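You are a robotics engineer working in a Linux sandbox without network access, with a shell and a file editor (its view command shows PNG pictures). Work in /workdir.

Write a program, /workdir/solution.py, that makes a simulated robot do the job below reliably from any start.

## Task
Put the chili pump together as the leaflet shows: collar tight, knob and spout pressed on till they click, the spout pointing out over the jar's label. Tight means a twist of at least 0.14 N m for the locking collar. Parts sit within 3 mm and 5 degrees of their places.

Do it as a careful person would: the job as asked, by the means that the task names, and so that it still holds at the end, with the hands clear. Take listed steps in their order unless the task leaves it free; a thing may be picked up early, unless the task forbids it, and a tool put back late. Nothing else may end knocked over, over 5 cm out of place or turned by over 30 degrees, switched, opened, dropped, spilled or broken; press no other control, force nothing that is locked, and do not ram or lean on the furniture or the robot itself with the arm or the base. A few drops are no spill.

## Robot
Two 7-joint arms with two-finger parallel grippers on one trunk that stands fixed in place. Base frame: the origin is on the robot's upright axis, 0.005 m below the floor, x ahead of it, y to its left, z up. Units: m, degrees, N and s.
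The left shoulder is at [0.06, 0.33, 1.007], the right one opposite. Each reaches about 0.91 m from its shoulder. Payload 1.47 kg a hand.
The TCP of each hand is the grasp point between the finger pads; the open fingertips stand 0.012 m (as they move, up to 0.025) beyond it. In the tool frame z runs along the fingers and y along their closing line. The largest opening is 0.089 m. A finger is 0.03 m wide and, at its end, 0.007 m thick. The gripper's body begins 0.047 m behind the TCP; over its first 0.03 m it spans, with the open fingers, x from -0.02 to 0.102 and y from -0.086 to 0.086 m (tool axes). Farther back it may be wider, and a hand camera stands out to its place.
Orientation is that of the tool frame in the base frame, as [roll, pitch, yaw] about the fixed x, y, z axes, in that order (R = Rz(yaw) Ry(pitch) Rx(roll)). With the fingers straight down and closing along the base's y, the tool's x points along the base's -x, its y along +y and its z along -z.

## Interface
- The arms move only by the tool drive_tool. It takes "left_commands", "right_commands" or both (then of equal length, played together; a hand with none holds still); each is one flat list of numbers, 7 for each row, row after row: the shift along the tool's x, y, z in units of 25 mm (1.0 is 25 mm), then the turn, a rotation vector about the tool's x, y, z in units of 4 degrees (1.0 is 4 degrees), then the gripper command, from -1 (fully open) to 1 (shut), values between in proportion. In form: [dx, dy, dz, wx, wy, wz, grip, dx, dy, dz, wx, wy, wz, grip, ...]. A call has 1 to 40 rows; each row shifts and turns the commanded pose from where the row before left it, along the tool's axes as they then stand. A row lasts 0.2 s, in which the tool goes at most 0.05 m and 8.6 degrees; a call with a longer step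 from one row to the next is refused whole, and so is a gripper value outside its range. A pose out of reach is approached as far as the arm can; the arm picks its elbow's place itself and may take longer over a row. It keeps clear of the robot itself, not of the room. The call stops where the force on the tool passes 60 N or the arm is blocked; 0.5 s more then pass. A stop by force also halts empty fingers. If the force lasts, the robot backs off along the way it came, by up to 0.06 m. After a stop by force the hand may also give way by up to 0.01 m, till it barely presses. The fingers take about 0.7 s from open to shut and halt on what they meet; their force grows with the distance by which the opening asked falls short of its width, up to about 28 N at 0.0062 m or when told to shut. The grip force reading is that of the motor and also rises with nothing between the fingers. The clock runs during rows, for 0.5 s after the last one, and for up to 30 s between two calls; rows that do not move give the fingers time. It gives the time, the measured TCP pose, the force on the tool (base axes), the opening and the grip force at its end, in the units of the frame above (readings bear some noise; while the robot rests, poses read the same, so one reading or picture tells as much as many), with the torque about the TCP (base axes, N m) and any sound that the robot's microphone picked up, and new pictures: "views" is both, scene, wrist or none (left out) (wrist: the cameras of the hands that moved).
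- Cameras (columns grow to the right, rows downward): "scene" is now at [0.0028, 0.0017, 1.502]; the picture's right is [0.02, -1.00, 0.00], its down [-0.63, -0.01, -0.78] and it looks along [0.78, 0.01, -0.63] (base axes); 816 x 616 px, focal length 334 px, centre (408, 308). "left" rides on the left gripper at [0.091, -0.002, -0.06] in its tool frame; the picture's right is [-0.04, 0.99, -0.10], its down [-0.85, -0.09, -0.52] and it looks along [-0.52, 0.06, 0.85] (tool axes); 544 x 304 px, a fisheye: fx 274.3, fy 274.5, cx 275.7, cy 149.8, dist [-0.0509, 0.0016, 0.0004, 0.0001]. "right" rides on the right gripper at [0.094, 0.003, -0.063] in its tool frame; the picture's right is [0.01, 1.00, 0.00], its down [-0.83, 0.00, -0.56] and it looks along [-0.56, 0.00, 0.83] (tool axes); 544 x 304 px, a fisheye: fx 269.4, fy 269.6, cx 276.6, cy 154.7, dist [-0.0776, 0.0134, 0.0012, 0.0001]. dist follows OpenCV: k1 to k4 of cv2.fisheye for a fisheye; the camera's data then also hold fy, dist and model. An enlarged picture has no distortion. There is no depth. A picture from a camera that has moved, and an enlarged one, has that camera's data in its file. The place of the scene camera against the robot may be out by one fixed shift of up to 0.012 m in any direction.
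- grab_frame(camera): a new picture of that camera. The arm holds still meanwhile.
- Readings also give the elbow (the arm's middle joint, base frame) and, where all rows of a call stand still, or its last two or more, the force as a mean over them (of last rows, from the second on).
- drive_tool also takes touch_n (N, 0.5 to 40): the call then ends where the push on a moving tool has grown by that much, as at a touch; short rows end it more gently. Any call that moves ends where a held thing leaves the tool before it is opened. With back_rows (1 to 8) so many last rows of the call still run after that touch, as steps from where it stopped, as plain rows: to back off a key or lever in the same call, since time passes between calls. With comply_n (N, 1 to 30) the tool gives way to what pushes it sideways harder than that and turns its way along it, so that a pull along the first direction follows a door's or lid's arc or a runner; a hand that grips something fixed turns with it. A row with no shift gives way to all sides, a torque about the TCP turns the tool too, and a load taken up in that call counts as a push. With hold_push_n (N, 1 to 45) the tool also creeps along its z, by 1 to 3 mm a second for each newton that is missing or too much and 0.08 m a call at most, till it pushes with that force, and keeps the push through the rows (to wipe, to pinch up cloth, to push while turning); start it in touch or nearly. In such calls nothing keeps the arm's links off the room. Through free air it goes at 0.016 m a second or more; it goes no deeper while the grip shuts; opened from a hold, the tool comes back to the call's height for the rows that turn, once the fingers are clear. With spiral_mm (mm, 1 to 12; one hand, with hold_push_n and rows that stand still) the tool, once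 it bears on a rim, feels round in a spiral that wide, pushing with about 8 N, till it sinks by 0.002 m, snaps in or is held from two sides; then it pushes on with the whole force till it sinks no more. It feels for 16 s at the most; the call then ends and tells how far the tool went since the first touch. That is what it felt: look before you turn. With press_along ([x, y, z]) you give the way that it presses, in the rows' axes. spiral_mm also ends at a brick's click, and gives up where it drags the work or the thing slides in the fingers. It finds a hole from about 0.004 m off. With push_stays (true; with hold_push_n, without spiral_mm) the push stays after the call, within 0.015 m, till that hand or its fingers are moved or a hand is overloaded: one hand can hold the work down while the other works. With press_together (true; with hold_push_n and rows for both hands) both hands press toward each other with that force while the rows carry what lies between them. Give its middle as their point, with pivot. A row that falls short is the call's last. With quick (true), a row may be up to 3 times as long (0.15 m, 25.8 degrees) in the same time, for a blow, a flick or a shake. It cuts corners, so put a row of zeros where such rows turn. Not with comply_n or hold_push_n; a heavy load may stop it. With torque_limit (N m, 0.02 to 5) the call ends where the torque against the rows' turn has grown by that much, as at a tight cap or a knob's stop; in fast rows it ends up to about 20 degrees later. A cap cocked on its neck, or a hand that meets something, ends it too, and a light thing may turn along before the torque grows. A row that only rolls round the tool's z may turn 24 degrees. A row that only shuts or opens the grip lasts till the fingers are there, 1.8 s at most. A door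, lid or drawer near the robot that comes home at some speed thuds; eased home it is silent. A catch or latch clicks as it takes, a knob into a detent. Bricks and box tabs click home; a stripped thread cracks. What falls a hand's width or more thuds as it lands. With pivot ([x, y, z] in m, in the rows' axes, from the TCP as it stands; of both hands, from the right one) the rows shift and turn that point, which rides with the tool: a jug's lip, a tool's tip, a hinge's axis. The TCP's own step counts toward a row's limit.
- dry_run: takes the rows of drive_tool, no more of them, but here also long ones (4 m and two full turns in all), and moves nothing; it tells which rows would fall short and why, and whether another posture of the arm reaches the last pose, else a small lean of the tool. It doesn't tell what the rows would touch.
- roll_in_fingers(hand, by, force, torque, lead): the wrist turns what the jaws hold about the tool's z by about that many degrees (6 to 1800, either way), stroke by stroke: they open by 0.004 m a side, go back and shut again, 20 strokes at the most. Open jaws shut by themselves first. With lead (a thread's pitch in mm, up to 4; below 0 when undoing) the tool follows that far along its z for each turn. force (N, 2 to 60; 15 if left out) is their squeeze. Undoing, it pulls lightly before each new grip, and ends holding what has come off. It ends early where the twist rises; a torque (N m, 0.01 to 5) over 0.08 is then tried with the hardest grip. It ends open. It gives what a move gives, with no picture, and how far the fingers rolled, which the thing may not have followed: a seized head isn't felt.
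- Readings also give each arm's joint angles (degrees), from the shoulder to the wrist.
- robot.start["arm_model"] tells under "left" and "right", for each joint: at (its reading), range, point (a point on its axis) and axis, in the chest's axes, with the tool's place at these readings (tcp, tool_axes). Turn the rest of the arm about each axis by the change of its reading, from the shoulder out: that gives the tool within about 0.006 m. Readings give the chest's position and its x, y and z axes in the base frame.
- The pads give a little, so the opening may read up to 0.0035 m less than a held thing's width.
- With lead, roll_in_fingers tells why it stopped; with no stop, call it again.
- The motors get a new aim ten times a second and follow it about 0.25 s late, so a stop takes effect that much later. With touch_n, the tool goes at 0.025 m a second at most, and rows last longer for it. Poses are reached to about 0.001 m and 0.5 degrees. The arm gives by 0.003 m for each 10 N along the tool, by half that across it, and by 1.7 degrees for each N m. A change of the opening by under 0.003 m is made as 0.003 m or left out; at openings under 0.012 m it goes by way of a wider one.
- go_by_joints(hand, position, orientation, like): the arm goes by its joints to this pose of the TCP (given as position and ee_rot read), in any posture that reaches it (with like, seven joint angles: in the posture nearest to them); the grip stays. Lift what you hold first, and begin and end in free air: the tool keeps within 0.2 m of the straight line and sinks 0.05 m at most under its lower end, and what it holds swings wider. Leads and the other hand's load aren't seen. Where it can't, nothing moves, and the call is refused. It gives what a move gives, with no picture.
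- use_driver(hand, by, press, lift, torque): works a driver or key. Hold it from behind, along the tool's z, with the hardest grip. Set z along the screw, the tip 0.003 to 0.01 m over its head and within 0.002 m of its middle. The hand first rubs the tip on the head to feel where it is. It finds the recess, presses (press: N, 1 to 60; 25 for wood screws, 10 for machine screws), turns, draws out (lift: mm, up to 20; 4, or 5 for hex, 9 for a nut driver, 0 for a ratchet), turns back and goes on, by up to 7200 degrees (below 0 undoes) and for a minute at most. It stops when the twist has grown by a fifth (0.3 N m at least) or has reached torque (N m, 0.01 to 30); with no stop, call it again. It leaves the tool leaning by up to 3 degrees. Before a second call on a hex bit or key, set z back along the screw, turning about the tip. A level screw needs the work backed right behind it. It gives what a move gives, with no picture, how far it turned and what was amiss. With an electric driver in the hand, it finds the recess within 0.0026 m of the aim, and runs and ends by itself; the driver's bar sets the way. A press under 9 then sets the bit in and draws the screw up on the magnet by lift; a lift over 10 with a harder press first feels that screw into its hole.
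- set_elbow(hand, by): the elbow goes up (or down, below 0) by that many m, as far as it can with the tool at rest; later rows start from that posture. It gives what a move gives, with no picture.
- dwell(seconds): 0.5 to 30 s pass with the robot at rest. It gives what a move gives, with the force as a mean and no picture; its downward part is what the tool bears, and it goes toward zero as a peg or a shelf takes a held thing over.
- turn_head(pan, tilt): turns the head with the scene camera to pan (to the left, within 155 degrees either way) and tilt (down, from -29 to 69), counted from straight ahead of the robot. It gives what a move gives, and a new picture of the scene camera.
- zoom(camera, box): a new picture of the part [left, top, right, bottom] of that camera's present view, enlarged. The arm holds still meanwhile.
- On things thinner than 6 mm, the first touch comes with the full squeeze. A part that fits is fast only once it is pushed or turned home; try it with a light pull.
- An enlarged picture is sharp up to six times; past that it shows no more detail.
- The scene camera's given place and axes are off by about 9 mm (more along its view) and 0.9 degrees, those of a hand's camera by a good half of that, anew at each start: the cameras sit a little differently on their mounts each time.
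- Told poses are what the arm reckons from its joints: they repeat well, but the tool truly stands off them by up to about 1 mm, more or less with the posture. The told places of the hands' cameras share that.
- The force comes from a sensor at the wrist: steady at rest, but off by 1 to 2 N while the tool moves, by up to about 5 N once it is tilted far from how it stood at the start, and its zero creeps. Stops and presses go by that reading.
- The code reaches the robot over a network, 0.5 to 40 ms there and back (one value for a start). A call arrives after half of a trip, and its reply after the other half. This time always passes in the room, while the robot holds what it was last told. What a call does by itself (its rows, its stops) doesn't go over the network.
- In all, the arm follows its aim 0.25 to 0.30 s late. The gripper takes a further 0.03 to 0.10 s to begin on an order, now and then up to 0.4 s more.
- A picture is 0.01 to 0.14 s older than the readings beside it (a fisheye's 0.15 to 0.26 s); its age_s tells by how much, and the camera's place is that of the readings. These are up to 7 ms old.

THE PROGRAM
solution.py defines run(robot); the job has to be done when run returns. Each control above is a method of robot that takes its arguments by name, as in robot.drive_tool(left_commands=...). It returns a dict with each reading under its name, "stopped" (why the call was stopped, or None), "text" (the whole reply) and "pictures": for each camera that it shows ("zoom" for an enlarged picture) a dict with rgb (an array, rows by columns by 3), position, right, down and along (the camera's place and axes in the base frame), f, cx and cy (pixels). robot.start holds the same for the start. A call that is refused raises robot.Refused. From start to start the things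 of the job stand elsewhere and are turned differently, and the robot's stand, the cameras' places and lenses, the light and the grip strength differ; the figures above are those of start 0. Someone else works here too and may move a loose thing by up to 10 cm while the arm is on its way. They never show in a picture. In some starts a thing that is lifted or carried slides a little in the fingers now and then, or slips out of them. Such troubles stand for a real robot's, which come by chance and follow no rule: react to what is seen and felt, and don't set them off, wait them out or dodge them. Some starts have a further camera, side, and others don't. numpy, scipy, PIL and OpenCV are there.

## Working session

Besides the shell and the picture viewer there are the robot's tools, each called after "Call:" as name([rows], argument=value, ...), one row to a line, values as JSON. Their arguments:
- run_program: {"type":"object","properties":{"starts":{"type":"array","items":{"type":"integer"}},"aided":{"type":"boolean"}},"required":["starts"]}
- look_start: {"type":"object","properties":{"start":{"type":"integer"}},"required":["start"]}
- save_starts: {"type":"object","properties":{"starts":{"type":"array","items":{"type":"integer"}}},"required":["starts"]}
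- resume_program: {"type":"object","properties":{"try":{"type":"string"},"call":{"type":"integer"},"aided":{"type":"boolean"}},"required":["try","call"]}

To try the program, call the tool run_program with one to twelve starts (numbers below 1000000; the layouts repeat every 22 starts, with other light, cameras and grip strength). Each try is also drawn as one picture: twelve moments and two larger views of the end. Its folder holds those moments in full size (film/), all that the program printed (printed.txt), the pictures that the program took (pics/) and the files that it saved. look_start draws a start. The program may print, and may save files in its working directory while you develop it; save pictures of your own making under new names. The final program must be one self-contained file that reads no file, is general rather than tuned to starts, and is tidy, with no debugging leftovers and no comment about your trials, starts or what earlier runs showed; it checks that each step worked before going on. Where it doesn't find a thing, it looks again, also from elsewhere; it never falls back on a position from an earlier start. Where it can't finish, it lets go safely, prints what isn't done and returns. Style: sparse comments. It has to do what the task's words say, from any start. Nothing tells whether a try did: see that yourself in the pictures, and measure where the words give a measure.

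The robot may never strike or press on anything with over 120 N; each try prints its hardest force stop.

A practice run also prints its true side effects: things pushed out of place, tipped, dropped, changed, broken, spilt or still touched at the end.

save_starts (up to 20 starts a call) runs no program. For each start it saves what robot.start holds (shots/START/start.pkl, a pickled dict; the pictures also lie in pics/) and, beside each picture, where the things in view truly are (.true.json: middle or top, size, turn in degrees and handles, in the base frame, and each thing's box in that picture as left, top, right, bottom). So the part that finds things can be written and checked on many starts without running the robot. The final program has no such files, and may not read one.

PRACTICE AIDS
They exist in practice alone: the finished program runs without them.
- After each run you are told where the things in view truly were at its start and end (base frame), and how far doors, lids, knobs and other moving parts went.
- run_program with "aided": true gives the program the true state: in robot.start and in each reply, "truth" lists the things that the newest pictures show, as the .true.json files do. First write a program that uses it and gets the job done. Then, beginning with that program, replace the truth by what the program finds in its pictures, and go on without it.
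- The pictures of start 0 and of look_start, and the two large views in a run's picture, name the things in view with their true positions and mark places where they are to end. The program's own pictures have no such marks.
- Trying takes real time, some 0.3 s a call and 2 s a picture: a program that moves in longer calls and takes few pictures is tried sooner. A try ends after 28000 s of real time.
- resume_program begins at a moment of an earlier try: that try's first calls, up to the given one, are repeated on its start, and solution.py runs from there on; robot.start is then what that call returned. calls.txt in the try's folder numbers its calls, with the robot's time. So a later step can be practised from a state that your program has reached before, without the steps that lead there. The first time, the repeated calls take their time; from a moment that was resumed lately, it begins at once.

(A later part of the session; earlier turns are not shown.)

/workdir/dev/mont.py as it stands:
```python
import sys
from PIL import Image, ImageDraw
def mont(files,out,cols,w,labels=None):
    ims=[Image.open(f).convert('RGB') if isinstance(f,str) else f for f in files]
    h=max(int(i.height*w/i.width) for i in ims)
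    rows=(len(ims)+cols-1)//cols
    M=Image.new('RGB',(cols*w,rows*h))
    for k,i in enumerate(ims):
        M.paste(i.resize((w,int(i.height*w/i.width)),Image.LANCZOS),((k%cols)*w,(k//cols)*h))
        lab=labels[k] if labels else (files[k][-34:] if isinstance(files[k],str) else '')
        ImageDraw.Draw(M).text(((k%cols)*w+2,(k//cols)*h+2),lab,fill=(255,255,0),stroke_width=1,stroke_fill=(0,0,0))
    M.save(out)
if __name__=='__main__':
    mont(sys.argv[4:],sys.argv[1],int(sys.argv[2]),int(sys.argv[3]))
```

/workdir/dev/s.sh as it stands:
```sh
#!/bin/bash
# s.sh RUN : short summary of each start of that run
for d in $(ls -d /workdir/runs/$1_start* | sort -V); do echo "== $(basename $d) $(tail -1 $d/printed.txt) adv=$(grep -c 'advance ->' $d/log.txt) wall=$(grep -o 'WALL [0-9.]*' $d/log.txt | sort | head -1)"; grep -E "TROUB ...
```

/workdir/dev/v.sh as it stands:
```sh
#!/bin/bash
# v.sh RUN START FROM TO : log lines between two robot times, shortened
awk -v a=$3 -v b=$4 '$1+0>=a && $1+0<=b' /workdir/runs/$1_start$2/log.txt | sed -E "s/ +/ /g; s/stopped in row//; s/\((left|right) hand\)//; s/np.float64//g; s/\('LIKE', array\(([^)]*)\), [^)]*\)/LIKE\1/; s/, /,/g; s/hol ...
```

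Call:
run_program(starts=[101,103,104,105,108,109,110,111,112,113,114,115], aided=true)

```text
start 101: the program ran to its end; ended at 1127 s after 822 calls; force stops 0; side effects: none; picture: runs/043_start101/film.png
truly, at the start (base frame, m): pump jar middle [0.614, 0.053, 0.797], turned 127.0 degrees; pump body middle [0.605, -0.096, 0.825], turned -87.0 degrees; pump plunger middle [0.659, -0.197, 0.794], turned 169.0 degrees; locking collar middle [0.705, -0.225, 0.754], turned -155.0 degrees; plunger knob middle [0.602, -0.188, 0.756], turned -48.0 degrees; pump spout middle [0.583, -0.354, 0.743], turned 174.0 degrees
truly, at the end (base frame, m): pump jar middle [0.617, 0.051, 0.797], turned 127.0 degrees; pump body middle [0.617, 0.05, 0.832], turned 127.0 degrees; pump plunger middle [0.597, 0.035, 0.913], turned -176.0 degrees; locking collar middle [0.597, 0.036, 0.909], turned -44.0 degrees; plunger knob middle [0.597, 0.035, 0.963], turned -23.0 degrees; pump spout middle [0.669, 0.09, 0.9], turned 127.0 degrees
The pump is put together.

start 103: the program ran to its end; ended at 3899 s after 1225 calls; force stops 1, the hardest at 71 N; side effects: none; picture: runs/043_start103/film.png
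truly, at the start (base frame, m): pump jar middle [0.665, 0.035, 0.806], turned 82.0 degrees; pump body middle [0.707, -0.176, 0.835], turned 10.0 degrees; pump plunger middle [0.738, -0.28, 0.804], turned 124.0 degrees; locking collar middle [0.629, -0.287, 0.763], turned -87.0 degrees; plunger knob middle [0.628, -0.355, 0.765], turned 173.0 degrees; pump spout middle [0.773, -0.383, 0.757], turned -64.0 degrees
truly, at the end (base frame, m): pump jar middle [0.712, 0.135, 0.806], turned 62.0 degrees; pump body middle [0.722, 0.154, 0.853], turned 62.0 degrees; pump plunger middle [0.702, 0.168, 0.934], turned 130.0 degrees; locking collar middle [0.629, -0.287, 0.763], turned -87.0 degrees; plunger knob middle [0.628, -0.355, 0.765], turned 173.0 degrees; pump spout middle [0.773, -0.383, 0.757], turned -64.0 degrees
Stopped: the jar was not found.
Not done: plunger, collar, knob, spout.

start 104: the program ran to its end; ended at 1589 s after 815 calls; force stops 0; side effects: chili spout on the floor; picture: runs/043_start104/film.png
truly, at the start (base frame, m): pump jar middle [0.658, 0.128, 0.804], turned 70.0 degrees; pump body middle [0.664, -0.09, 0.832], turned 108.0 degrees; pump plunger middle [0.755, -0.165, 0.801], turned 8.0 degrees; locking collar middle [0.64, -0.242, 0.761], turned -79.0 degrees; plunger knob middle [0.729, -0.212, 0.763], turned 64.0 degrees; pump spout middle [0.834, -0.253, 0.755], turned -28.0 degrees; pump parts board middle [0.706, -0.161, 0.759], turned -71.0 degrees
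truly, at the end (base frame, m): pump jar middle [0.658, 0.128, 0.804], turned 70.0 degrees; pump body middle [0.658, 0.127, 0.839], turned 70.0 degrees; pump plunger middle [0.635, 0.136, 0.92], turned 32.0 degrees; locking collar middle [0.635, 0.136, 0.916], turned 14.0 degrees; plunger knob middle [0.635, 0.136, 0.97], turned 141.0 degrees
Stopped: no hand can take the spout.
Not done: spout.

start 105: the program ran to its end; ended at 4194 s after 1530 calls; force stops 0; side effects: none; picture: runs/043_start105/film.png
truly, at the start (base frame, m): pump jar middle [0.659, 0.332, 0.799], turned 90.0 degrees; pump body middle [0.614, 0.148, 0.827], turned 148.0 degrees; pump plunger middle [0.664, 0.082, 0.796], turned -83.0 degrees; locking collar middle [0.529, 0.085, 0.756], turned 118.0 degrees; pump spout middle [0.635, 0.003, 0.754], turned 17.0 degrees; pump parts board middle [0.617, 0.094, 0.753], turned -81.0 degrees
truly, at the end (base frame, m): pump jar middle [0.659, 0.332, 0.799], turned 90.0 degrees; pump body middle [0.659, 0.332, 0.834], turned 90.0 degrees; pump plunger middle [0.625, 0.332, 0.96], turned -81.0 degrees; locking collar middle [0.529, 0.085, 0.756], turned 118.0 degrees; plunger knob middle [0.731, 0.161, 0.748], turned 10.0 degrees; pump spout middle [0.635, 0.003, 0.755], turned 17.0 degrees
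Stopped: the plunger was not found.
Not done: plunger, collar, knob, spout.

start 108: the program ran to its end; ended at 1621 s after 803 calls; force stops 0; side effects: none; picture: runs/043_start108/film.png
truly, at the start (base frame, m): pump jar middle [0.638, 0.058, 0.804], turned 57.0 degrees; pump body middle [0.715, -0.119, 0.833], turned 81.0 degrees; pump plunger middle [0.727, -0.225, 0.802], turned 16.0 degrees; locking collar middle [0.615, -0.201, 0.761], turned -39.0 degrees; plunger knob middle [0.582, -0.281, 0.763], turned 29.0 degrees; pump spout middle [0.761, -0.347, 0.755], turned -91.0 degrees; pump parts board middle [0.688, -0.195, 0.759], turned -102.0 degrees
truly, at the end (base frame, m): pump jar middle [0.639, 0.057, 0.804], turned 57.0 degrees; pump body middle [0.639, 0.057, 0.84], turned 56.0 degrees; pump plunger middle [0.618, 0.071, 0.921], turned 17.0 degrees; locking collar middle [0.618, 0.071, 0.916], turned -29.0 degrees; plunger knob middle [0.618, 0.071, 0.97], turned 2.0 degrees; pump spout middle [0.737, -0.027, 0.75], turned -163.0 degrees
Stopped: no hand can take the spout.
Not done: spout.

start 109: the program ran to its end; ended at 3833 s after 1244 calls; force stops 0; side effects: chili plunger on the floor; picture: runs/043_start109/film.png
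truly, at the start (base frame, m): pump jar middle [0.64, 0.215, 0.804], turned 158.0 degrees; pump body middle [0.632, 0.038, 0.832], turned -133.0 degrees; pump plunger middle [0.67, -0.069, 0.801], turned -78.0 degrees; locking collar middle [0.57, -0.038, 0.761], turned 44.0 degrees; plunger knob middle [0.692, -0.13, 0.763], turned 62.0 degrees; pump spout middle [0.615, -0.248, 0.75], turned 115.0 degrees
truly, at the end (base frame, m): pump jar middle [0.64, 0.215, 0.804], turned 158.0 degrees; pump body middle [0.64, 0.214, 0.839], turned 158.0 degrees; pump plunger middle [0.325, 0.604, 0.013], turned -121.0 degrees; locking collar middle [0.581, -0.06, 0.761], turned 50.0 degrees; plunger knob middle [0.691, -0.13, 0.763], turned 62.0 degrees; pump spout middle [0.615, -0.248, 0.75], turned 115.0 degrees
Stopped: the plunger was not found.
Not done: plunger, collar, knob, spout.

start 110: the program ran to its end; ended at 937 s after 701 calls; force stops 0; side effects: none; picture: runs/043_start110/film.png
truly, at the start (base frame, m): pump jar middle [0.643, 0.178, 0.808], turned 117.0 degrees; pump body middle [0.649, -0.017, 0.836], turned -94.0 degrees; pump plunger middle [0.686, -0.109, 0.805], turned -11.0 degrees; locking collar middle [0.55, -0.161, 0.765], turned 146.0 degrees; plunger knob middle [0.6, -0.224, 0.757], turned 2.0 degrees; pump spout middle [0.699, -0.229, 0.758], turned -84.0 degrees; pump parts board middle [0.643, -0.084, 0.762], turned -96.0 degrees
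truly, at the end (base frame, m): pump jar middle [0.644, 0.178, 0.808], turned 117.0 degrees; pump body middle [0.644, 0.177, 0.843], turned 116.0 degrees; pump plunger middle [0.622, 0.166, 0.924], turned -19.0 degrees; locking collar middle [0.621, 0.166, 0.92], turned 177.0 degrees; plunger knob middle [0.622, 0.166, 0.974], turned -15.0 degrees; pump spout middle [0.702, 0.206, 0.911], turned 116.0 degrees
The pump is put together.

start 111: the program ran to its end; ended at 3300 s after 1170 calls; force stops 0; side effects: none; picture: runs/043_start111/film.png
truly, at the start (base frame, m): pump jar middle [0.674, 0.215, 0.797], turned 154.0 degrees; pump body middle [0.695, -0.015, 0.825], turned 93.0 degrees; pump plunger middle [0.691, -0.097, 0.794], turned 169.0 degrees; locking collar middle [0.569, -0.004, 0.754], turned 104.0 degrees; plunger knob middle [0.584, -0.14, 0.756], turned -34.0 degrees; pump spout middle [0.714, -0.253, 0.743], turned 158.0 degrees; pump parts board middle [0.643, -0.084, 0.752], turned -81.0 degrees
truly, at the end (base frame, m): pump jar middle [0.677, 0.221, 0.797], turned 154.0 degrees; pump body middle [0.678, 0.221, 0.832], turned 154.0 degrees; pump plunger middle [0.664, 0.193, 0.945], turned 109.0 degrees; locking collar middle [0.569, -0.004, 0.754], turned 104.0 degrees; plunger knob middle [0.584, -0.14, 0.756], turned -34.0 degrees; pump spout middle [0.714, -0.253, 0.743], turned 158.0 degrees
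Stopped: the plunger was not found.
Not done: plunger, collar, knob, spout.

start 112: the program ran to its end; ended at 1127 s after 819 calls; force stops 0; side effects: none; picture: runs/043_start112/film.png
truly, at the start (base frame, m): pump jar middle [0.688, 0.164, 0.808], turned -40.0 degrees; pump body middle [0.66, 0.007, 0.837], turned 94.0 degrees; pump plunger middle [0.718, -0.089, 0.806], turned 130.0 degrees; locking collar middle [0.628, -0.095, 0.765], turned 15.0 degrees; plunger knob middle [0.553, -0.006, 0.757], turned 130.0 degrees; pump spout middle [0.705, -0.184, 0.764], turned -92.0 degrees; pump parts board middle [0.674, -0.068, 0.763], turned -92.0 degrees
truly, at the end (base frame, m): pump jar middle [0.69, 0.164, 0.808], turned -40.0 degrees; pump body middle [0.691, 0.164, 0.844], turned -40.0 degrees; pump plunger middle [0.707, 0.183, 0.925], turned -155.0 degrees; locking collar middle [0.707, 0.183, 0.92], turned 40.0 degrees; plunger knob middle [0.707, 0.183, 0.974], turned -72.0 degrees; pump spout middle [0.649, 0.114, 0.911], turned -41.0 degrees
The pump is put together.

start 113: the program ran to its end; ended at 4937 s after 1668 calls; force stops 0; side effects: chili spout on the floor; picture: runs/043_start113/film.png
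truly, at the start (base frame, m): pump jar middle [0.618, 0.017, 0.803], turned 100.0 degrees; pump body middle [0.59, -0.163, 0.831], turned 68.0 degrees; pump plunger middle [0.618, -0.277, 0.8], turned -96.0 degrees; locking collar middle [0.512, -0.245, 0.76], turned -152.0 degrees; plunger knob middle [0.482, -0.298, 0.762], turned -166.0 degrees; pump spout middle [0.595, -0.413, 0.753], turned -117.0 degrees; pump parts board middle [0.581, -0.245, 0.758], turned -108.0 degrees
truly, at the end (base frame, m): pump jar middle [0.618, 0.017, 0.803], turned 100.0 degrees; pump body middle [0.618, 0.018, 0.838], turned 100.0 degrees; pump plunger middle [0.593, 0.013, 0.919], turned -61.0 degrees; locking collar middle [0.593, 0.013, 0.915], turned -97.0 degrees; plunger knob middle [0.593, 0.013, 0.969], turned 15.0 degrees; pump spout middle [-0.011, -0.531, 0.009], turned 28.0 degrees
Stopped: the spout was not found.
Not done: spout.

start 114: the program ran to its end; ended at 3300 s after 1430 calls; force stops 0; side effects: chili knob on the floor; picture: runs/043_start114/film.png
truly, at the start (base frame, m): pump jar middle [0.715, 0.149, 0.805], turned 136.0 degrees; pump body middle [0.695, -0.054, 0.834], turned -155.0 degrees; pump plunger middle [0.744, -0.171, 0.803], turned -25.0 degrees; locking collar middle [0.687, -0.178, 0.762], turned 142.0 degrees; plunger knob middle [0.612, -0.253, 0.764], turned 85.0 degrees; pump spout middle [0.706, -0.301, 0.756], turned -145.0 degrees; pump parts board middle [0.7, -0.147, 0.76], turned -94.0 degrees
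truly, at the end (base frame, m): pump jar middle [0.714, 0.148, 0.805], turned 137.0 degrees; pump body middle [0.715, 0.148, 0.841], turned 136.0 degrees; pump plunger middle [0.698, 0.13, 0.922], turned -17.0 degrees; locking collar middle [0.698, 0.13, 0.917], turned -169.0 degrees; plunger knob middle [-0.729, -0.463, 0.014], turned 156.0 degrees; pump spout middle [0.706, -0.301, 0.756], turned -145.0 degrees
Stopped: the knob was not found.
Not done: knob, spout.

start 115: the program ran to its end; ended at 889 s after 683 calls; force stops 0; side effects: none; picture: runs/043_start115/film.png
truly, at the start (base frame, m): pump jar middle [0.644, 0.246, 0.806], turned -9.0 degrees; pump body middle [0.689, 0.036, 0.835], turned -127.0 degrees; pump plunger middle [0.694, -0.081, 0.804], turned -55.0 degrees; locking collar middle [0.555, -0.022, 0.758], turned -112.0 degrees; plunger knob middle [0.595, -0.177, 0.765], turned -73.0 degrees; pump spout middle [0.721, -0.181, 0.759], turned 32.0 degrees; pump parts board middle [0.656, -0.069, 0.761], turned -120.0 degrees
truly, at the end (base frame, m): pump jar middle [0.645, 0.246, 0.806], turned -9.0 degrees; pump body middle [0.644, 0.247, 0.842], turned -9.0 degrees; pump plunger middle [0.648, 0.272, 0.923], turned -12.0 degrees; locking collar middle [0.648, 0.272, 0.919], turned -2.0 degrees; plunger knob middle [0.648, 0.272, 0.973], turned 132.0 degrees; pump spout middle [0.593, -0.408, 0.752], turned 105.0 degrees
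Stopped: the spout is not in the fingers.
Not done: spout.
```

```bash
cd /workdir; dev/s.sh 043 7 | cut -c1-130
```

```text
== 043_start101 The pump is put together. adv=16 wall=
 223.7 TROUBLE in look_at_load the plunger is not in the fingers
 264.6 TROUBLE in travel the plunger is not in the fingers
 346.0 r heard: thud
 348.9 TROUBLE in travel the collar is not in the fingers
 656.3 l heard: thud
 659.1 TROUBLE in travel the knob is not in the fingers
 881.5 TROUBLE in travel the spout is not in the fingers
== 043_start103 Not done: plunger, collar, knob, spout. adv=4 wall=WALL 
 249.3 r heard: thud
 252.1 TROUBLE in travel the plunger is not in the fingers
1010.3 TROUBLE in advance the jar was not found
1236.6 TROUBLE in travel stopped in row 20 (left hand): the force on the tool passed its limit at 71 N (the readings are from afte
1510.4 TROUBLE in advance the jar was not found
== 043_start104 Not done: spout. adv=12 wall=
 309.4 TROUBLE in travel the plunger is not in the fingers
 314.1 TROUBLE in travel stopped in row 5 (right hand): the held thing left the tool; the commanded pose is now the measured one
 416.5 TROUBLE in travel the collar is not in the fingers
 623.0 r heard: thud
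 626.0 TROUBLE in travel the knob is not in the fingers
 941.0 TROUBLE in travel the spout is not in the fingers
1434.7 TROUBLE in pick no hand can take the spout
== 043_start105 Not done: plunger, collar, knob, spout. adv=2 wall=WALL 0.085
 245.2 TROUBLE in travel the plunger is not in the fingers
 521.7 TROUBLE in advance the plunger was not found
 797.1 TROUBLE in advance the plunger was not found
== 043_start108 Not done: spout. adv=11 wall=WALL 0.093
 295.5 TROUBLE in travel the held thing left the tool
 400.6 r heard: thud
 403.5 TROUBLE in travel the collar is not in the fingers
 669.2 TROUBLE in travel the knob is not in the fingers
1404.0 r heard: thud
1406.9 TROUBLE in travel the spout is not in the fingers
1418.5 TROUBLE in pick no hand can take the spout
== 043_start109 Not done: plunger, collar, knob, spout. adv=2 wall=WALL 0.019
 225.0 l heard: thud
 226.6 l heard: thud
 227.8 TROUBLE in travel the plunger is not in the fingers
 537.7 TROUBLE in advance the plunger was not found
 840.0 TROUBLE in advance the plunger was not found
== 043_start110 The pump is put together. adv=14 wall=
 228.1 l heard: thud
 231.0 TROUBLE in travel the plunger is not in the fingers
 403.4 TROUBLE in travel the collar is not in the fingers
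 657.9 r heard: thud
 660.8 TROUBLE in travel the knob is not in the fingers
 840.9 TROUBLE in travel the spout is not in the fingers
== 043_start111 Not done: plunger, collar, knob, spout. adv=3 wall=
 228.8 l heard: thud
 231.4 TROUBLE in travel the plunger is not in the fingers
 623.1 TROUBLE in advance the plunger was not found
 898.7 TROUBLE in advance the plunger was not found
== 043_start112 The pump is put together. adv=16 wall=
 229.2 l heard: thud
 232.0 TROUBLE in travel the plunger is not in the fingers
 343.6 l heard: thud
 346.5 TROUBLE in travel the collar is not in the fingers
 593.9 TROUBLE in travel the knob is not in the fingers
 756.8 TROUBLE in advance the fingers met something on their way
 987.7 TROUBLE in travel the spout is not in the fingers
== 043_start113 Not done: spout. adv=15 wall=WALL 0.045
 243.0 TROUBLE in travel the held thing left the tool
 314.1 r heard: thud
 316.9 TROUBLE in travel the collar is not in the fingers
 752.7 r heard: thud
 755.6 TROUBLE in travel the knob is not in the fingers
 794.5 r heard: thud stopped in row 14 (right hand): the held thing left the tool
 794.5 TROUBLE in travel the knob is not in the fingers
== 043_start114 Not done: knob, spout. adv=7 wall=WALL 0.071
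 253.4 TROUBLE in travel the plunger is not in the fingers
 542.3 l heard: thud, thud
 545.3 TROUBLE in travel the collar is not in the fingers
 841.3 r heard: thud, thud
 842.9 r heard: thud
 844.3 TROUBLE in travel the knob is not in the fingers
1064.3 TROUBLE in advance the knob was not found
== 043_start115 Not done: spout. adv=10 wall=WALL 0.056
 288.2 TROUBLE in travel the plunger is not in the fingers
 382.5 TROUBLE in travel the collar is not in the fingers
 559.8 l heard: thud, thud
 562.6 TROUBLE in travel the knob is not in the fingers
 764.6 NOWAY w082
 768.3 NOWAY w082
 768.3 TROUBLE in travel there is no clear way
```

```bash
cd /workdir; for s in 103 105 111; do echo "=== $s"; T=$(grep DROPPED runs/043_start$s/log.txt | head -1 | awk '{print $1}'); dev/v.sh 043 $s $T $(python -c "print($T+110)") 160 | grep -v -E "^ *[0-9.]+ \. |travel|seek ->" | head -22; done
```

```text
=== 103
 252.1 DROPPED plunger 0.124
 252.1 let_go 
 252.1 advance plunger
 252.1 check -> body 0.83 [0.6654 0.0349 0.76 ] lean 0.0@54 x@81.4 err [ 0.4 -0.1 -1. ] true yaw 81.0 tilt 0 d025 0.2s
 252.1 check -> plunger 0.06 [ 0.7094 -0.1892 0.8675] lean 2.8@8 x@56.0 err [-50.2 22.2 151.2] true yaw 65.0 tilt 90 d026 0.1s
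 265.0 check -> plunger 0.05 [ 0.7042 -0.1838 0.8723] lean 2.2@73 x@55.9 err [-57.2 29. 156. ] true yaw 65.0 tilt 90 d027 0.1s
 265.0 best_guess -> plunger odd0 [ 0.71 -0.19 0.74] h=None 0.28 err [-38.6 10.1 31.7] true yaw 65.0 tilt 90 w028 2.1s
 265.0 best_guess -> plunger odd1 [ 0.71 -0.19 0.74] h=None 0.61 err [ 0.7 -0.4 -5.3] true yaw 65.0 tilt 90 w029 2.9s
 265.0 check -> plunger 0.59 [ 0.7181 -0.1911 0.7651] lean 93.9@-25 x@159.0 err [ 1.3 -0.8 -4.2] true yaw 65.0 tilt 90 d030 0.1s
 265.0 best_guess -> plunger odd1 [0.67 0.03 0.87] h=0.8720372559813218 0.16 err [-159.1 198.5 119.6] true yaw 65.0 tilt 90 9.5s
 265.0 best_guess -> plunger odd1 [ 0.75 -0.25 0.74] h=None 0.63 err [ 1.1 -0.8 -1.6] true yaw 65.0 tilt 90 w031 2.8s
 265.0 check -> plunger 0.66 [ 0.7181 -0.191 0.7648] lean 90.4@-25 x@157.3 err [ 1.2 -1.1 -1.6] true yaw 65.0 tilt 90 d032 0.1s
 265.0 pick w032
 265.0 pick -> (right,(11.82),[ 0.7916 -0.2253 0.7837] lean 160.4@-25 x@-25.0,[ 0.7183 -0.1944 0.787 ] lean 160.0@-75 x@-75.0) 5.4s
 301.8 check -> board 0.70 [ 0.7013 -0.2495 0.7414] lean 0.0@-20 x@-106.0 err [ 0.3 -0.5 -2.6] true yaw -106.0 tilt 0 d033 0.1s
 301.8 check -> plunger 0.82 [ 0.7177 -0.1907 0.7647] lean 90.5@-25 x@156.9 err [ 0.7 -0.8 -1.7] true yaw 65.0 tilt 90 d034 0.1s
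 310.1 look_at_load -> 0.74 [ 0.7168 -0.1906 0.8 ] lean 90.6@-25 x@103.8 err [ 0.8 -0.6 -0.6] true yaw 65.0 tilt 90 d035 0.2s
 310.1 place w035
 310.1 place -> ([ 0.7194 -0.195 0.7869] lean 159.9@-75 x@-75.3,np.False_) 4.9s
 310.1 set_down 
 319.4 look_at_load -> 0.70 [ 0.6975 -0.1163 0.8025] lean 89.8@-75 x@9.0 err [ 0.8 -0.2 -1.4] true yaw 17.0 tilt 89 d036 0.1s
 327.3 advance -> (plunger,False,array([ 0.1706,-0.1137,90.036 ,0. ])) 29.8s
=== 105
 245.2 DROPPED plunger 0.209
 245.2 let_go 
 245.2 advance plunger
 245.2 check -> body 0.83 [0.6592 0.3326 0.752 ] lean 0.0@75 x@90.3 err [ 0.2 0.6 -1. ] true yaw 90.0 tilt 0 d025 0.2s
 245.2 check -> plunger 0.35 [0.6351 0.332 0.8805] lean 5.5@12 x@90.4 err [ -3.2 5. -30. ] true yaw -82.0 tilt 13 d026 0.1s
 257.3 check -> plunger 0.38 [0.6367 0.3323 0.9132] lean 5.1@-144 x@90.5 err [-9.9 1.7 2.7] true yaw -82.0 tilt 13 d027 0.1s
 257.3 best_guess -> plunger odd0 [0.63 0.33 0.74] h=None 0.27 err [ 318.7 -29.3 -174.5] true yaw -82.0 tilt 13 2.3s
 257.3 best_guess -> plunger odd1 [0.63 0.33 0.74] h=None 0.34 err [ 92.5 -37.6 -175.3] true yaw -82.0 tilt 13 14.0s
 257.3 check -> plunger 0.46 [0.73 0.3102 0.734 ] lean 19.2@-48 x@-79.0 err [ 98. -29.9 -179. ] true yaw -82.0 tilt 13 d028 0.1s
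 257.3 best_guess -> plunger odd1 [0.66 0.33 0.86] h=0.863953703287654 0.33 err [ 83.8 -9.1 -44.4] true yaw -82.0 tilt 13 w029 10.8s
 257.3 best_guess -> plunger odd1 [0.67 0.09 0.74] h=None 0.32 err [ 73.7 -36.7 -215.8] true yaw -82.0 tilt 13 11.7s
 257.3 best_guess -> plunger odd1 [ 0.67 -0.31 0.74] h=None 0.21 err [ -13.2 -318.1 -195.2] true yaw -82.0 tilt 13 9.6s
 257.3 best_guess -> plunger odd1 [0.67 0.54 0.74] h=None 0.41 err [ 38.8 -43.2 -197.4] true yaw -82.0 tilt 13 11.9s
 257.3 check -> plunger 0.34 [0.7303 0.3047 0.753 ] lean 81.2@-162 x@-151.5 err [ 40.6 -38.6 -199.4] true yaw -82.0 tilt 13 d030 0.1s
 257.3 best_guess -> plunger odd1 [0.97 0.09 0.74] h=None 0.19 err [ 656.8 -583.2 -201.2] true yaw -82.0 tilt 13 13.6s
 257.3 peek 
 342.4 best_guess -> plunger odd1 [0.73 0.37 0.74] h=None 0.39 err [ 94.8 9. -177.2] true yaw -82.0 tilt 13 10.5s
 342.4 check -> plunger 0.26 [0.735 0.3145 0.737 ] lean 25.8@85 x@69.5 err [ 94.1 8.1 -178.2] true yaw -82.0 tilt 13 d031 0.1s
 342.4 peek 
=== 111
 231.4 DROPPED plunger 0.164
 231.4 let_go 
 231.4 advance plunger
 231.4 check -> body 0.85 [0.6754 0.2156 0.7504] lean 0.0@35 x@154.1 err [ 1.4 0.6 -0.6] true yaw 154.0 tilt 0 d024 0.2s
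 231.4 check -> plunger 0.12 [0.6755 0.0641 0.8978] lean 8.5@24 x@145.4 err [ 61.2 -52. 200. ] true yaw -135.0 tilt 90 d025 0.1s
 243.1 check -> plunger 0.06 [0.675 0.0665 0.8972] lean 9.8@33 x@145.4 err [ 61.1 -47.9 199.2] true yaw -135.0 tilt 90 d026 0.1s
 243.1 best_guess -> plunger odd0 [0.67 0.07 0.73] h=None 0.25 err [ 29.4 -28.5 36.8] true yaw -135.0 tilt 90 w027 2.1s
 243.1 best_guess -> plunger odd1 [0.67 0.07 0.73] h=None 0.73 err [-0.4 0.1 -1.4] true yaw -135.0 tilt 90 w028 3.7s
 243.1 check -> plunger 0.75 [0.656 0.0835 0.7457] lean 90.2@134 x@-117.2 err [ 0.3 0. -1.5] true yaw -135.0 tilt 90 d029 0.1s
 243.1 pick w029
 243.1 pick w029
 243.1 pick -> (right,(7.57),[0.5833 0.1506 0.7641] lean 128.1@-33 x@-62.9,[0.6559 0.1756 0.9622] lean 140.0@64 x@-115.9) 8.3s
 243.1 pick -> (right,(7.57),[0.5833 0.1506 0.7641] lean 128.1@-33 x@-62.9,[0.6559 0.1756 0.9622] lean 140.0@64 x@-115.9) 15.9s
 280.5 check -> jar 0.82 [0.6733 0.2147 0.735 ] lean 0.0@29 x@153.8 err [-0.7 -0.3 0.2] true yaw 154.0 tilt 0 d030 0.1s
 280.5 check -> plunger 0.82 [0.6568 0.0835 0.743 ] lean 88.7@135 x@163.7 err [ 0.6 -0.3 -2.8] true yaw -135.0 tilt 90 d031 0.1s
 288.1 look_at_load -> 0.81 [0.6574 0.0846 0.7779] lean 89.3@136 x@-156.0 err [ 0.9 0.3 -3.5] true yaw -135.0 tilt 90 d032 0.1s
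 288.1 place w032
 288.1 place -> ([0.6557 0.1745 0.9612] lean 139.5@65 x@-116.3,np.True_) 0.0s
 301.3 align 
 303.7 align -> [0.6549 0.1765 0.9607] lean 139.0@63 x@-117.1 d033 0.6s
 303.7 sink 
 307.9 bear 
```

```bash
cd /workdir; dev/v.sh 043 111 303 365 150 | grep -v best_guess | head -24; echo; dev/v.sh 043 103 327 760 150 | grep -v -E "^ *[0-9.]+ \. |travel|seek ->|check|best_guess|place w|pick w" | head -30
```

```text
 303.7 . r 2 [0.6548,0.1763,1.0267] [179.8,41.3,-117.4] F [-0.2,1.0,-0.7] M [-0.04,-0.06,-0.06] w 0.008
 303.7 align -> [0.6549 0.1765 0.9607] lean 139.0@63 x@-117.1 d033 0.6s
 303.7 sink 
 306.7 . r 39 {touch_n: 3.5} [0.6553,0.1765,1.0076] [179.8,41.4,-117.4] F [-0.1,1.1,0.2] M [0.04,-0.08,-0.04] w 0.008  12 : TOUCH
 307.9 . r 29 {touch_n: 3.5} [0.6552,0.1769,1.0077] [-179.9,41.0,-117.2] F [0.3,0.9,0.9] M [0.03,-0.07,-0.04] w 0.008  4 : TOUCH
 307.9 bear 
 310.4 . r 10 {hp: 13} [0.6556,0.1782,1.0061] [-179.2,42.2,-116.7] F [-0.2,1.0,11.2] M [0.21,-0.14,-0.05] w 0.008
 313.0 . r 10 {hp: 21} [0.655,0.1761,0.9861] [179.8,42.0,-117.1] F [-0.6,1.7,15.3] M [0.23,-0.2,-0.08] w 0.008
 315.5 . r 10 {hp: 21} [0.6547,0.1757,0.9783] [-179.7,41.5,-116.9] F [-1.8,-0.1,20.5] M [0.18,-0.1,-0.02] w 0.008
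 318.0 . r 10 {hp: 21} [0.6549,0.1758,0.9773] [-179.8,40.9,-116.7] F [-1.5,-1.1,20.1] M [0.13,-0.09,-0.06] w 0.008
 320.5 . r 10 {hp: 29} [0.6547,0.1756,0.9758] [-179.4,41.8,-116.6] F [-4.0,-2.7,27.9] M [0.22,-0.09,-0.05] w 0.008
 323.0 . r 10 {hp: 29} [0.6554,0.1749,0.974] [179.4,41.2,-117.5] F [-3.8,-2.5,27.8] M [0.22,-0.16,0.0] w 0.008
 325.6 . r 10 {hp: 29} [0.6537,0.1745,0.9719] [-179.4,41.0,-116.7] F [-2.9,-3.5,27.8] M [0.24,-0.19,-0.09] w 0.008
 328.1 . r 10 {hp: 29} [0.6538,0.1733,0.9694] [179.7,40.9,-117.3] F [-4.0,-4.6,27.3] M [0.22,-0.19,-0.05] w 0.008
 330.6 . r 10 {hp: 29} [0.6534,0.1734,0.9675] [-179.6,41.0,-116.9] F [-4.1,-5.8,28.2] M [0.16,-0.16,-0.01] w 0.008
 333.1 . r 10 {hp: 29} [0.654,0.1734,0.9664] [179.9,40.7,-117.2] F [-4.1,-6.5,28.6] M [0.1,-0.17,-0.02] w 0.008
 335.6 . r 10 {hp: 29} [0.6533,0.1734,0.9656] [-179.8,40.9,-117.1] F [-2.4,-5.4,28.5] M [0.06,-0.26,-0.06] w 0.008
 338.1 . r 10 {hp: 29} [0.6528,0.1731,0.9638] [-179.5,41.3,-116.6] F [-2.6,-5.6,29.5] M [0.06,-0.27,-0.01] w 0.008
 341.1 . r 10 {hp: 29} [0.6535,0.1744,0.962] [-180.0,40.8,-116.8] F [-1.0,0.1,0.9] M [-0.15,-0.06,-0.04] w 0.008  10 : the arm was blocked
 342.9 . r 6 {hp: 1} [0.6541,0.1742,0.9619] [-180.0,40.7,-116.8] F [-1.1,1.1,-1.3] M [-0.18,0.0,-0.03] w 0.008
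 342.9 sink -> (True,(0.0012)) 0.1s
 344.0 . r 2 [0.6547,0.175,0.9626] [179.8,41.1,-116.9] F [-0.1,1.0,-0.5] M [0.01,-0.06,-0.04] w 0.0199
 345.9 . r 7 [0.6366,0.1394,1.0076] [179.8,41.1,-117.0] F [-0.4,1.1,-0.1] M [-0.05,-0.08,-0.09] w 0.0199
 345.9 advance -> (plunger,False,array([0.0029,0.0012,0.2968,0. ])) 24.3s

 327.3 advance -> (plunger,False,array([ 0.1706,-0.1137,90.036 ,0. ])) 29.8s
 327.3 advance plunger
 327.3 pick -> (right,(2.48),[ 0.7181 -0.2101 0.783 ] lean 160.3@106 x@105.5,[0.6234 0.0522 0.9692] lean 110.0@-39 x@141.4) 0.2s
 351.3 look_at_load -> 0.61 [ 0.6925 -0.1194 0.7975] lean 90.3@-74 x@32.4 err [-0.2 -1.3 -2.8] true yaw -164.0 tilt 90 d041 0.2s
 351.3 place -> ([0.6223 0.0533 0.9682] lean 110.1@-39 x@142.1,np.True_) 0.0s
 361.2 align 
 364.1 align -> [0.6274 0.0498 0.9691] lean 113.2@-41 x@138.5 d042 0.5s
 364.1 sink 
 368.4 bear 
 385.8 sink -> (True,(-0.003)) 0.0s
 388.8 advance -> (plunger,False,array([ 0.0012,-0.0029,0.2331,0. ])) 2.0s
 388.8 advance plunger
 388.8 pick -> (left,(0.11),[0.6552 0.0235 0.9759] lean 173.0@-12 x@-23.8,[0.6379 0.0402 0.9724] lean 170.0@-24 x@-23.5) 0.5s
 435.8 peek 
 500.9 peek 
 555.0 peek 
 603.0 peek 
 686.5 pick -> (left,(0.07),[0.6385 0.0397 0.9697] lean 170.0@-30 x@-30.0,[0.6379 0.0402 0.9724] lean 170.0@-24 x@-23.5) 0.6s
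 710.4 look_at_load -> 0.65 [0.6429 0.0429 0.9072] lean 3.9@-131 x@81.4 err [ 1.7 1.3 -1.2] true yaw 151.0 tilt 1 d054 0.2s
 710.4 place -> ([0.6393 0.0393 0.9709] lean 174.3@-5 x@-8.6,np.True_) 0.0s
 710.4 align 
 710.4 align -> False d055 0.3s
 710.4 peek 
 710.4 peek 
 710.4 place -> ([0.6383 0.0379 0.9714] lean 174.3@-6 x@-9.0,np.True_) 0.0s
```

```bash
cd /workdir; dev/v.sh 043 103 364 412 170 | grep -v best_guess | grep -v travel | head -24; ls runs/043_start103 | grep -E "d04[2-6]"; python dev/mont.py view/a.png 1 1400 runs/043_start103/d04[34]*.jpg
```

```text
 364.1 . r 2 [0.6277,0.0499,1.0356] [179.1,66.8,138.4] F [0.2,-0.4,0.3] M [0.13,0.13,0.01] w 0.008
 364.1 align -> [0.6274 0.0498 0.9691] lean 113.2@-41 x@138.5 d042 0.5s
 364.1 sink 
 367.2 . r 39 {touch_n: 3.5} [0.6286,0.0488,1.0162] [178.9,67.2,138.2] F [0.1,-1.5,2.0] M [0.1,0.16,0.02] w 0.008  13 : TOUCH
 368.4 . r 30 {touch_n: 3.5} [0.6287,0.0485,1.0163] [178.7,66.9,137.9] F [2.3,-1.5,1.9] M [-0.01,-0.06,-0.02] w 0.008  4 : TOUCH
 368.4 bear 
 371.0 . r 10 {hp: 13} [0.628,0.0489,1.0146] [178.1,67.6,137.5] F [1.4,-2.3,11.0] M [-0.21,-0.12,-0.02] w 0.008
 373.6 . r 10 {hp: 21} [0.6274,0.05,1.0038] [178.0,66.9,137.5] F [-1.3,-2.3,17.0] M [-0.17,0.08,-0.04] w 0.008
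 376.2 . r 10 {hp: 21} [0.6272,0.0496,0.9941] [178.0,66.8,137.6] F [-0.2,-1.4,16.8] M [-0.15,-0.06,0.0] w 0.008
 378.8 . r 10 {hp: 21} [0.6276,0.0501,0.9841] [179.2,66.8,138.6] F [0.9,-1.4,16.3] M [-0.15,-0.1,-0.03] w 0.008
 381.4 . r 10 {hp: 21} [0.6272,0.05,0.9748] [178.9,67.1,138.2] F [1.0,-1.7,16.9] M [-0.11,-0.13,0.03] w 0.008
 384.0 . r 10 {hp: 21} [0.6266,0.0504,0.9661] [179.0,66.9,138.7] F [0.3,-0.7,17.3] M [-0.21,-0.19,0.0] w 0.008
 385.8 . r 6 {hp: (1.3)} [0.6261,0.0503,0.9661] [178.6,66.9,138.4] F [2.0,-0.5,-0.9] M [-0.03,-0.04,0.0] w 0.008
 385.8 sink -> (True,(-0.003)) 0.0s
 387.0 . r 2 [0.6263,0.0502,0.9676] [179.5,66.5,139.2] F [0.0,-0.1,1.1] M [0.11,0.12,0.0] w 0.0205
 388.8 . r 6 [0.5841,0.0862,0.9909] [179.5,66.5,139.2] F [-0.3,-0.5,1.3] M [0.15,0.1,0.07] w 0.0205
 388.8 advance -> (plunger,False,array([ 0.0012,-0.0029,0.2331,0. ])) 2.0s
 388.8 advance plunger
 388.8 check -> body 0.83 [0.6643 0.0357 0.7608] lean 0.0@-75 x@81.5 err [-0.7 -0.3 -0.2] true yaw 81.0 tilt 0 d043 0.2s
 388.8 check -> plunger 0.83 [0.653 0.0272 0.8774] lean 3.5@-48 x@81.4 err [ 15. -14. 4.] true yaw 151.0 tilt 1 d044 0.1s
 388.8 pick w044
 388.8 pick -> (left,(0.11),[0.6552 0.0235 0.9759] lean 173.0@-12 x@-23.8,[0.6379 0.0402 0.9724] lean 170.0@-24 x@-23.5) 0.5s
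 392.1 . l 2 [0.3408,0.3303,1.149] [-178.1,24.5,133.4] F [0.3,0.0,0.0] M [-0.01,0.05,-0.01] w 0.0196
 393.3 . r 0 LIKE[ 44.,48.,24.,66.,-80.,98.,-64.] [0.584,0.0862,0.991] [179.4,66.5,139.1] F [0.0,-0.4,1.2] M [0.13,0.11,0.04] w 0.0205
d042_align.jpg
d043_body.jpg
d044_plunger.jpg
d045_plunger.jpg
d046_plunger.jpg
```

View /workdir/view/a.png

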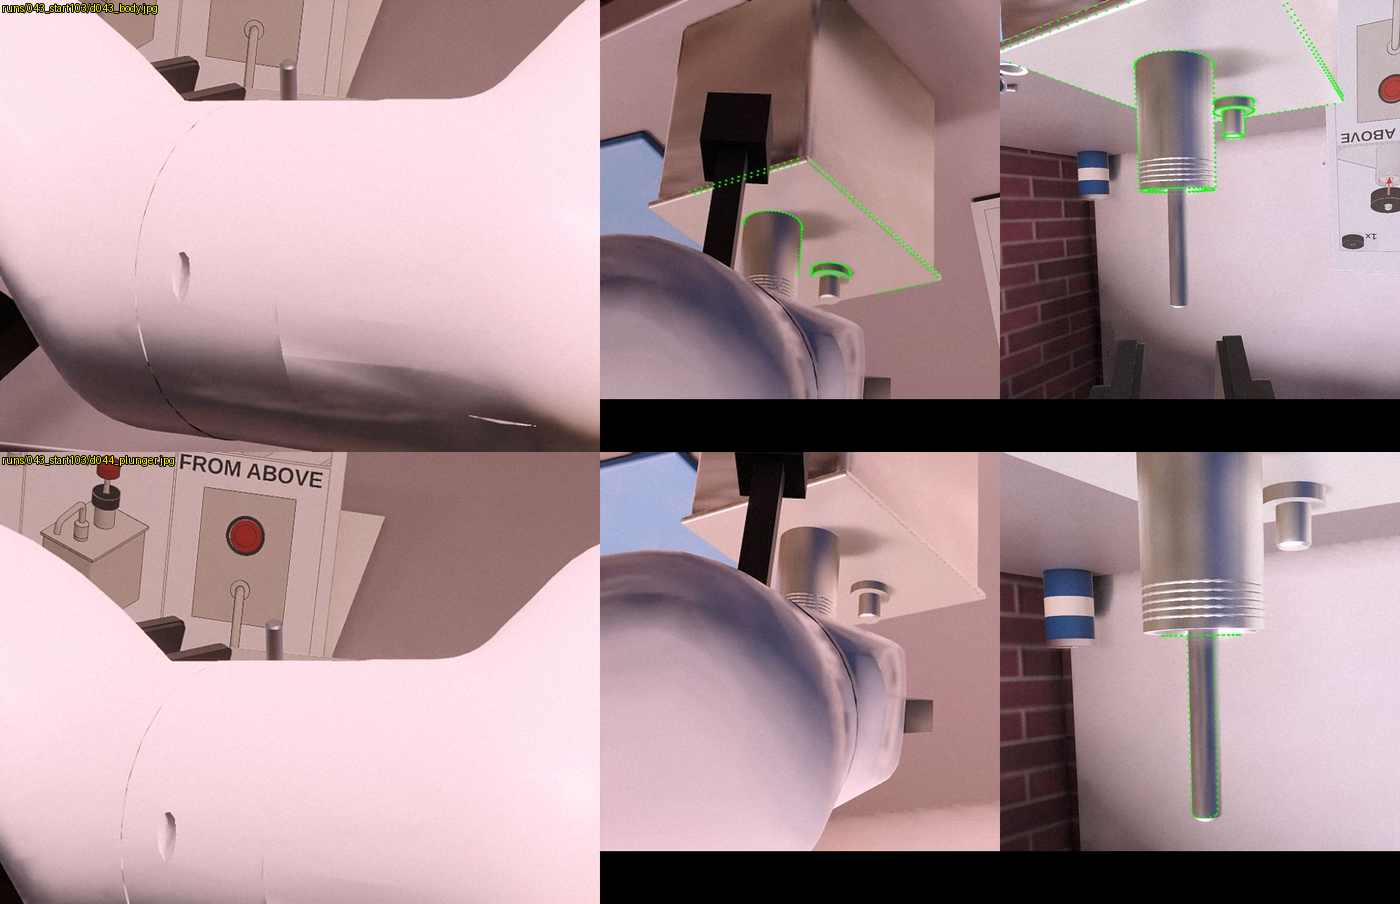

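```bash
cd /workdir; F='^ *[0-9.]+ \. |travel [lr]|place w|pick w|let_go|advance [a-z]'; dev/v.sh 043 108 669 1000 150 | grep -v -E "$F|seek -> 0.00" | head -24; echo; dev/v.sh 043 108 1405 1420 150 | grep -v -E "$F" | head -9; echo; dev/v.sh 043 115 740 890 150 | grep -v -E "$F|check -> body" | head -32
```

```text
 669.2 DROPPED knob 0.276
 669.2 TROUBLE in travel the knob is not in the fingers
 669.2 check -> body 0.86 [0.6388 0.057 0.7568] lean 0.0@-53 x@56.4 err [-0.2 0. -2.2] true yaw 56.0 tilt 0 d068 0.2s
 669.2 check -> knob 0.90 [0.6172 0.0716 0.9588] lean 0.0@37 x@56.4 err [ 0.2 0.6 -2.2] true yaw 2.0 tilt 0 d069 0.1s
 669.2 press 
 700.1 snap 
 706.8 advance -> (knob,False,array([0.0007,0.0014,0.1903,0. ])) 1.4s
 706.8 check -> body 0.87 [0.639 0.0574 0.7586] lean 0.0@42 x@56.3 err [ 0. 0.4 -0.4] true yaw 56.0 tilt 0 d070 0.2s
 706.8 advance -> (knob,True,array([0.0013,0.0009,0.2231,0. ])) 0.2s
 706.8 check -> body 0.87 [0.639 0.0573 0.7586] lean 0.0@42 x@56.3 err [ 0. 0.3 -0.4] true yaw 56.0 tilt 0 d071 0.2s
 706.8 check -> spout 0.65 [ 0.7385 -0.3093 0.7475] lean 96.6@-98 x@-95.5 err [ 2.8 2.5 -11.2] true yaw -90.0 tilt 114 d072 0.1s
 706.8 pick -> (right,(18.06),[ 0.736 -0.3278 0.766 ] lean 176.6@-103 x@-98.0,[ 0.7017 -0.4947 0.7754] lean 179.0@60 x@60.0) 8.0s
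 706.8 pick -> (right,(18.06),[ 0.736 -0.3278 0.766 ] lean 176.6@-103 x@-98.0,[ 0.7017 -0.4947 0.7754] lean 179.0@60 x@60.0) 15.2s
 706.8 pick -> (right,(18.06),[ 0.736 -0.3278 0.766 ] lean 176.6@-103 x@-98.0,[ 0.7017 -0.4947 0.7754] lean 179.0@60 x@60.0) 27.3s
 756.7 check -> board 0.65 [ 0.6873 -0.1953 0.7402] lean 0.0@75 x@-102.5 err [ 0.3 -0.3 -1.8] true yaw -103.0 tilt 0 d073 0.1s
 756.7 check -> spout 0.55 [ 0.736 -0.3091 0.748 ] lean 92.2@-99 x@-80.1 err [ 0. 2.2 -8.6] true yaw -90.0 tilt 114 d074 0.1s
 767.2 check -> spout 0.59 [ 0.7355 -0.3095 0.7507] lean 97.5@-98 x@-93.8 err [ 0.2 2.5 -8.6] true yaw -90.0 tilt 114 d075 0.1s
 767.2 pick -> (right,(18.52),[ 0.7615 -0.366 0.7652] lean 178.5@-73 x@-0.3,[ 0.6912 -0.4916 0.7706] lean 178.9@19 x@22.2) 7.5s
 767.2 pick -> (right,(18.52),[ 0.7615 -0.366 0.7652] lean 178.5@-73 x@-0.3,[ 0.6912 -0.4916 0.7706] lean 178.9@19 x@22.2) 14.5s
 795.7 check -> board 0.64 [ 0.6872 -0.1955 0.7399] lean 0.0@59 x@-102.8 err [ 0.2 -0.5 -2.1] true yaw -103.0 tilt 0 d076 0.1s
 795.7 check -> spout 0.55 [ 0.7344 -0.3092 0.7484] lean 92.0@-98 x@-33.4 err [-1.5 2.3 -9.9] true yaw -90.0 tilt 114 d077 0.1s
 810.1 check -> spout 0.58 [ 0.7358 -0.3094 0.7505] lean 97.5@-98 x@-93.8 err [ 0.2 2.4 -8.8] true yaw -90.0 tilt 114 d078 0.1s
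 810.1 best_guess -> spout odd0 [ 0.76 -0.34 0.74] h=None 0.62 err [ 0.6 1.7 -9.8] true yaw -90.0 tilt 114 w079 3.0s
 810.1 check -> spout 0.60 [ 0.7357 -0.3096 0.7501] lean 97.2@-98 x@-93.7 err [ 0.2 2.4 -9. ] true yaw -90.0 tilt 114 d080 0.1s

1406.9 DROPPED spout 0.124
1406.9 TROUBLE in travel the spout is not in the fingers
1406.9 check -> body 0.85 [0.6391 0.0573 0.7586] lean 0.0@95 x@56.4 err [ 0.1 0.3 -0.4] true yaw 56.0 tilt 0 d106 0.2s
1406.9 check -> spout 0.14 [ 0.6586 -0.0859 0.8644] lean 21.8@64 x@65.0 err [-46.3 -61.4 142.6] true yaw -163.0 tilt 99 d107 0.1s
1418.5 check -> spout 0.05 [ 0.6596 -0.0833 0.8677] lean 26.9@52 x@59.2 err [-43.5 -61.4 143.3] true yaw -163.0 tilt 99 d108 0.1s
1418.5 best_guess -> spout odd0 [ 0.69 -0.09 0.74] h=None 0.73 err [-1.9 -0.5 -1.4] true yaw -163.0 tilt 99 w109 10.6s
1418.5 check -> spout 0.77 [ 0.6962 -0.012 0.7548] lean 100.6@24 x@-162.3 err [-1.3 -0.1 -1.4] true yaw -163.0 tilt 99 d110 0.1s
1418.5 seek -> 0.77 old 0.032 10.9s
1418.5 TROUBLE in pick no hand can take the spout

 741.8 advance -> (spout,False,array([ 0.6247,-0.085 ,157.1343,125.079 ])) 28.1s
 741.8 check -> spout 0.13 [ 0.6258 -0.4114 0.8012] lean 164.3@-97 x@115.8 err [ 2.7 -18.5 24.1] true yaw 105.0 tilt 99 d079 0.1s
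 759.2 check -> spout 0.19 [ 0.6212 -0.4138 0.7935] lean 152.7@-58 x@106.1 err [ 5.5 -22.5 11.1] true yaw 105.0 tilt 99 d080 0.1s
 759.2 best_guess -> spout odd0 [ 0.61 -0.43 0.74] h=None 0.59 err [ 0.3 1.7 -1.3] true yaw 105.0 tilt 99 w081 3.4s
 759.2 check -> spout 0.80 [ 0.6111 -0.3716 0.7578] lean 99.1@-66 x@100.8 err [ 0.7 2. -0.2] true yaw 105.0 tilt 99 d082 0.1s
 759.2 seek -> 0.80 old 0.000 3.6s
 759.2 pick -> (right,(3.57),[ 0.6194 -0.3925 0.775 ] lean 150.8@110 x@-65.5,[0.6179 0.216 0.8974] lean 110.0@-9 x@-9.0) 0.1s
 764.6 NOWAY w082
 764.6 way_back 
 768.3 NOWAY w082
 768.3 TROUBLE in travel there is no clear way
 768.3 check -> spout 0.79 [ 0.611 -0.3715 0.7578] lean 99.1@-66 x@99.9 err [ 0.7 2. -0.2] true yaw 105.0 tilt 99 d084 0.1s
 768.3 pick -> (right,(3.8),[ 0.6193 -0.3925 0.7751] lean 150.8@109 x@114.7,[0.6182 0.2158 0.8972] lean 110.0@-9 x@171.4) 0.1s
 772.0 NOWAY w084
 772.0 way_back 
 775.7 NOWAY w084
 775.7 TROUBLE in travel there is no clear way
 775.7 check -> spout 0.79 [ 0.6111 -0.3716 0.7578] lean 99.1@-66 x@100.1 err [ 0.8 1.9 -0.2] true yaw 105.0 tilt 99 d086 0.1s
 775.7 pick -> (right,(4.58),[ 0.6194 -0.3925 0.775 ] lean 150.8@110 x@-65.4,[0.6181 0.2159 0.8973] lean 110.0@-9 x@-8.6) 0.1s
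 779.3 NOWAY w086
 779.3 way_back 
 783.0 NOWAY w086
 783.0 TROUBLE in travel there is no clear way
 783.0 check -> spout 0.79 [ 0.6109 -0.3714 0.758 ] lean 99.2@-66 x@99.5 err [ 0.7 2. -0.1] true yaw 105.0 tilt 99 d088 0.1s
 783.0 pick -> (right,(4.82),[ 0.6193 -0.3924 0.7752] lean 150.7@109 x@114.8,[0.6181 0.2159 0.8973] lean 110.0@-9 x@171.4) 0.1s
 786.7 NOWAY w088
 786.7 way_back 
 790.3 NOWAY w088
 790.3 TROUBLE in travel there is no clear way
 790.3 check -> spout 0.79 [ 0.611 -0.3715 0.7579] lean 99.2@-66 x@99.5 err [ 0.8 2. -0.2] true yaw 105.0 tilt 99 d090 0.1s
 790.3 pick -> (right,(5.6),[ 0.6194 -0.3925 0.7751] lean 150.7@109 x@-65.2,[0.6181 0.2158 0.8973] lean 110.0@-9 x@-8.6) 0.1s
 793.9 NOWAY w090
```

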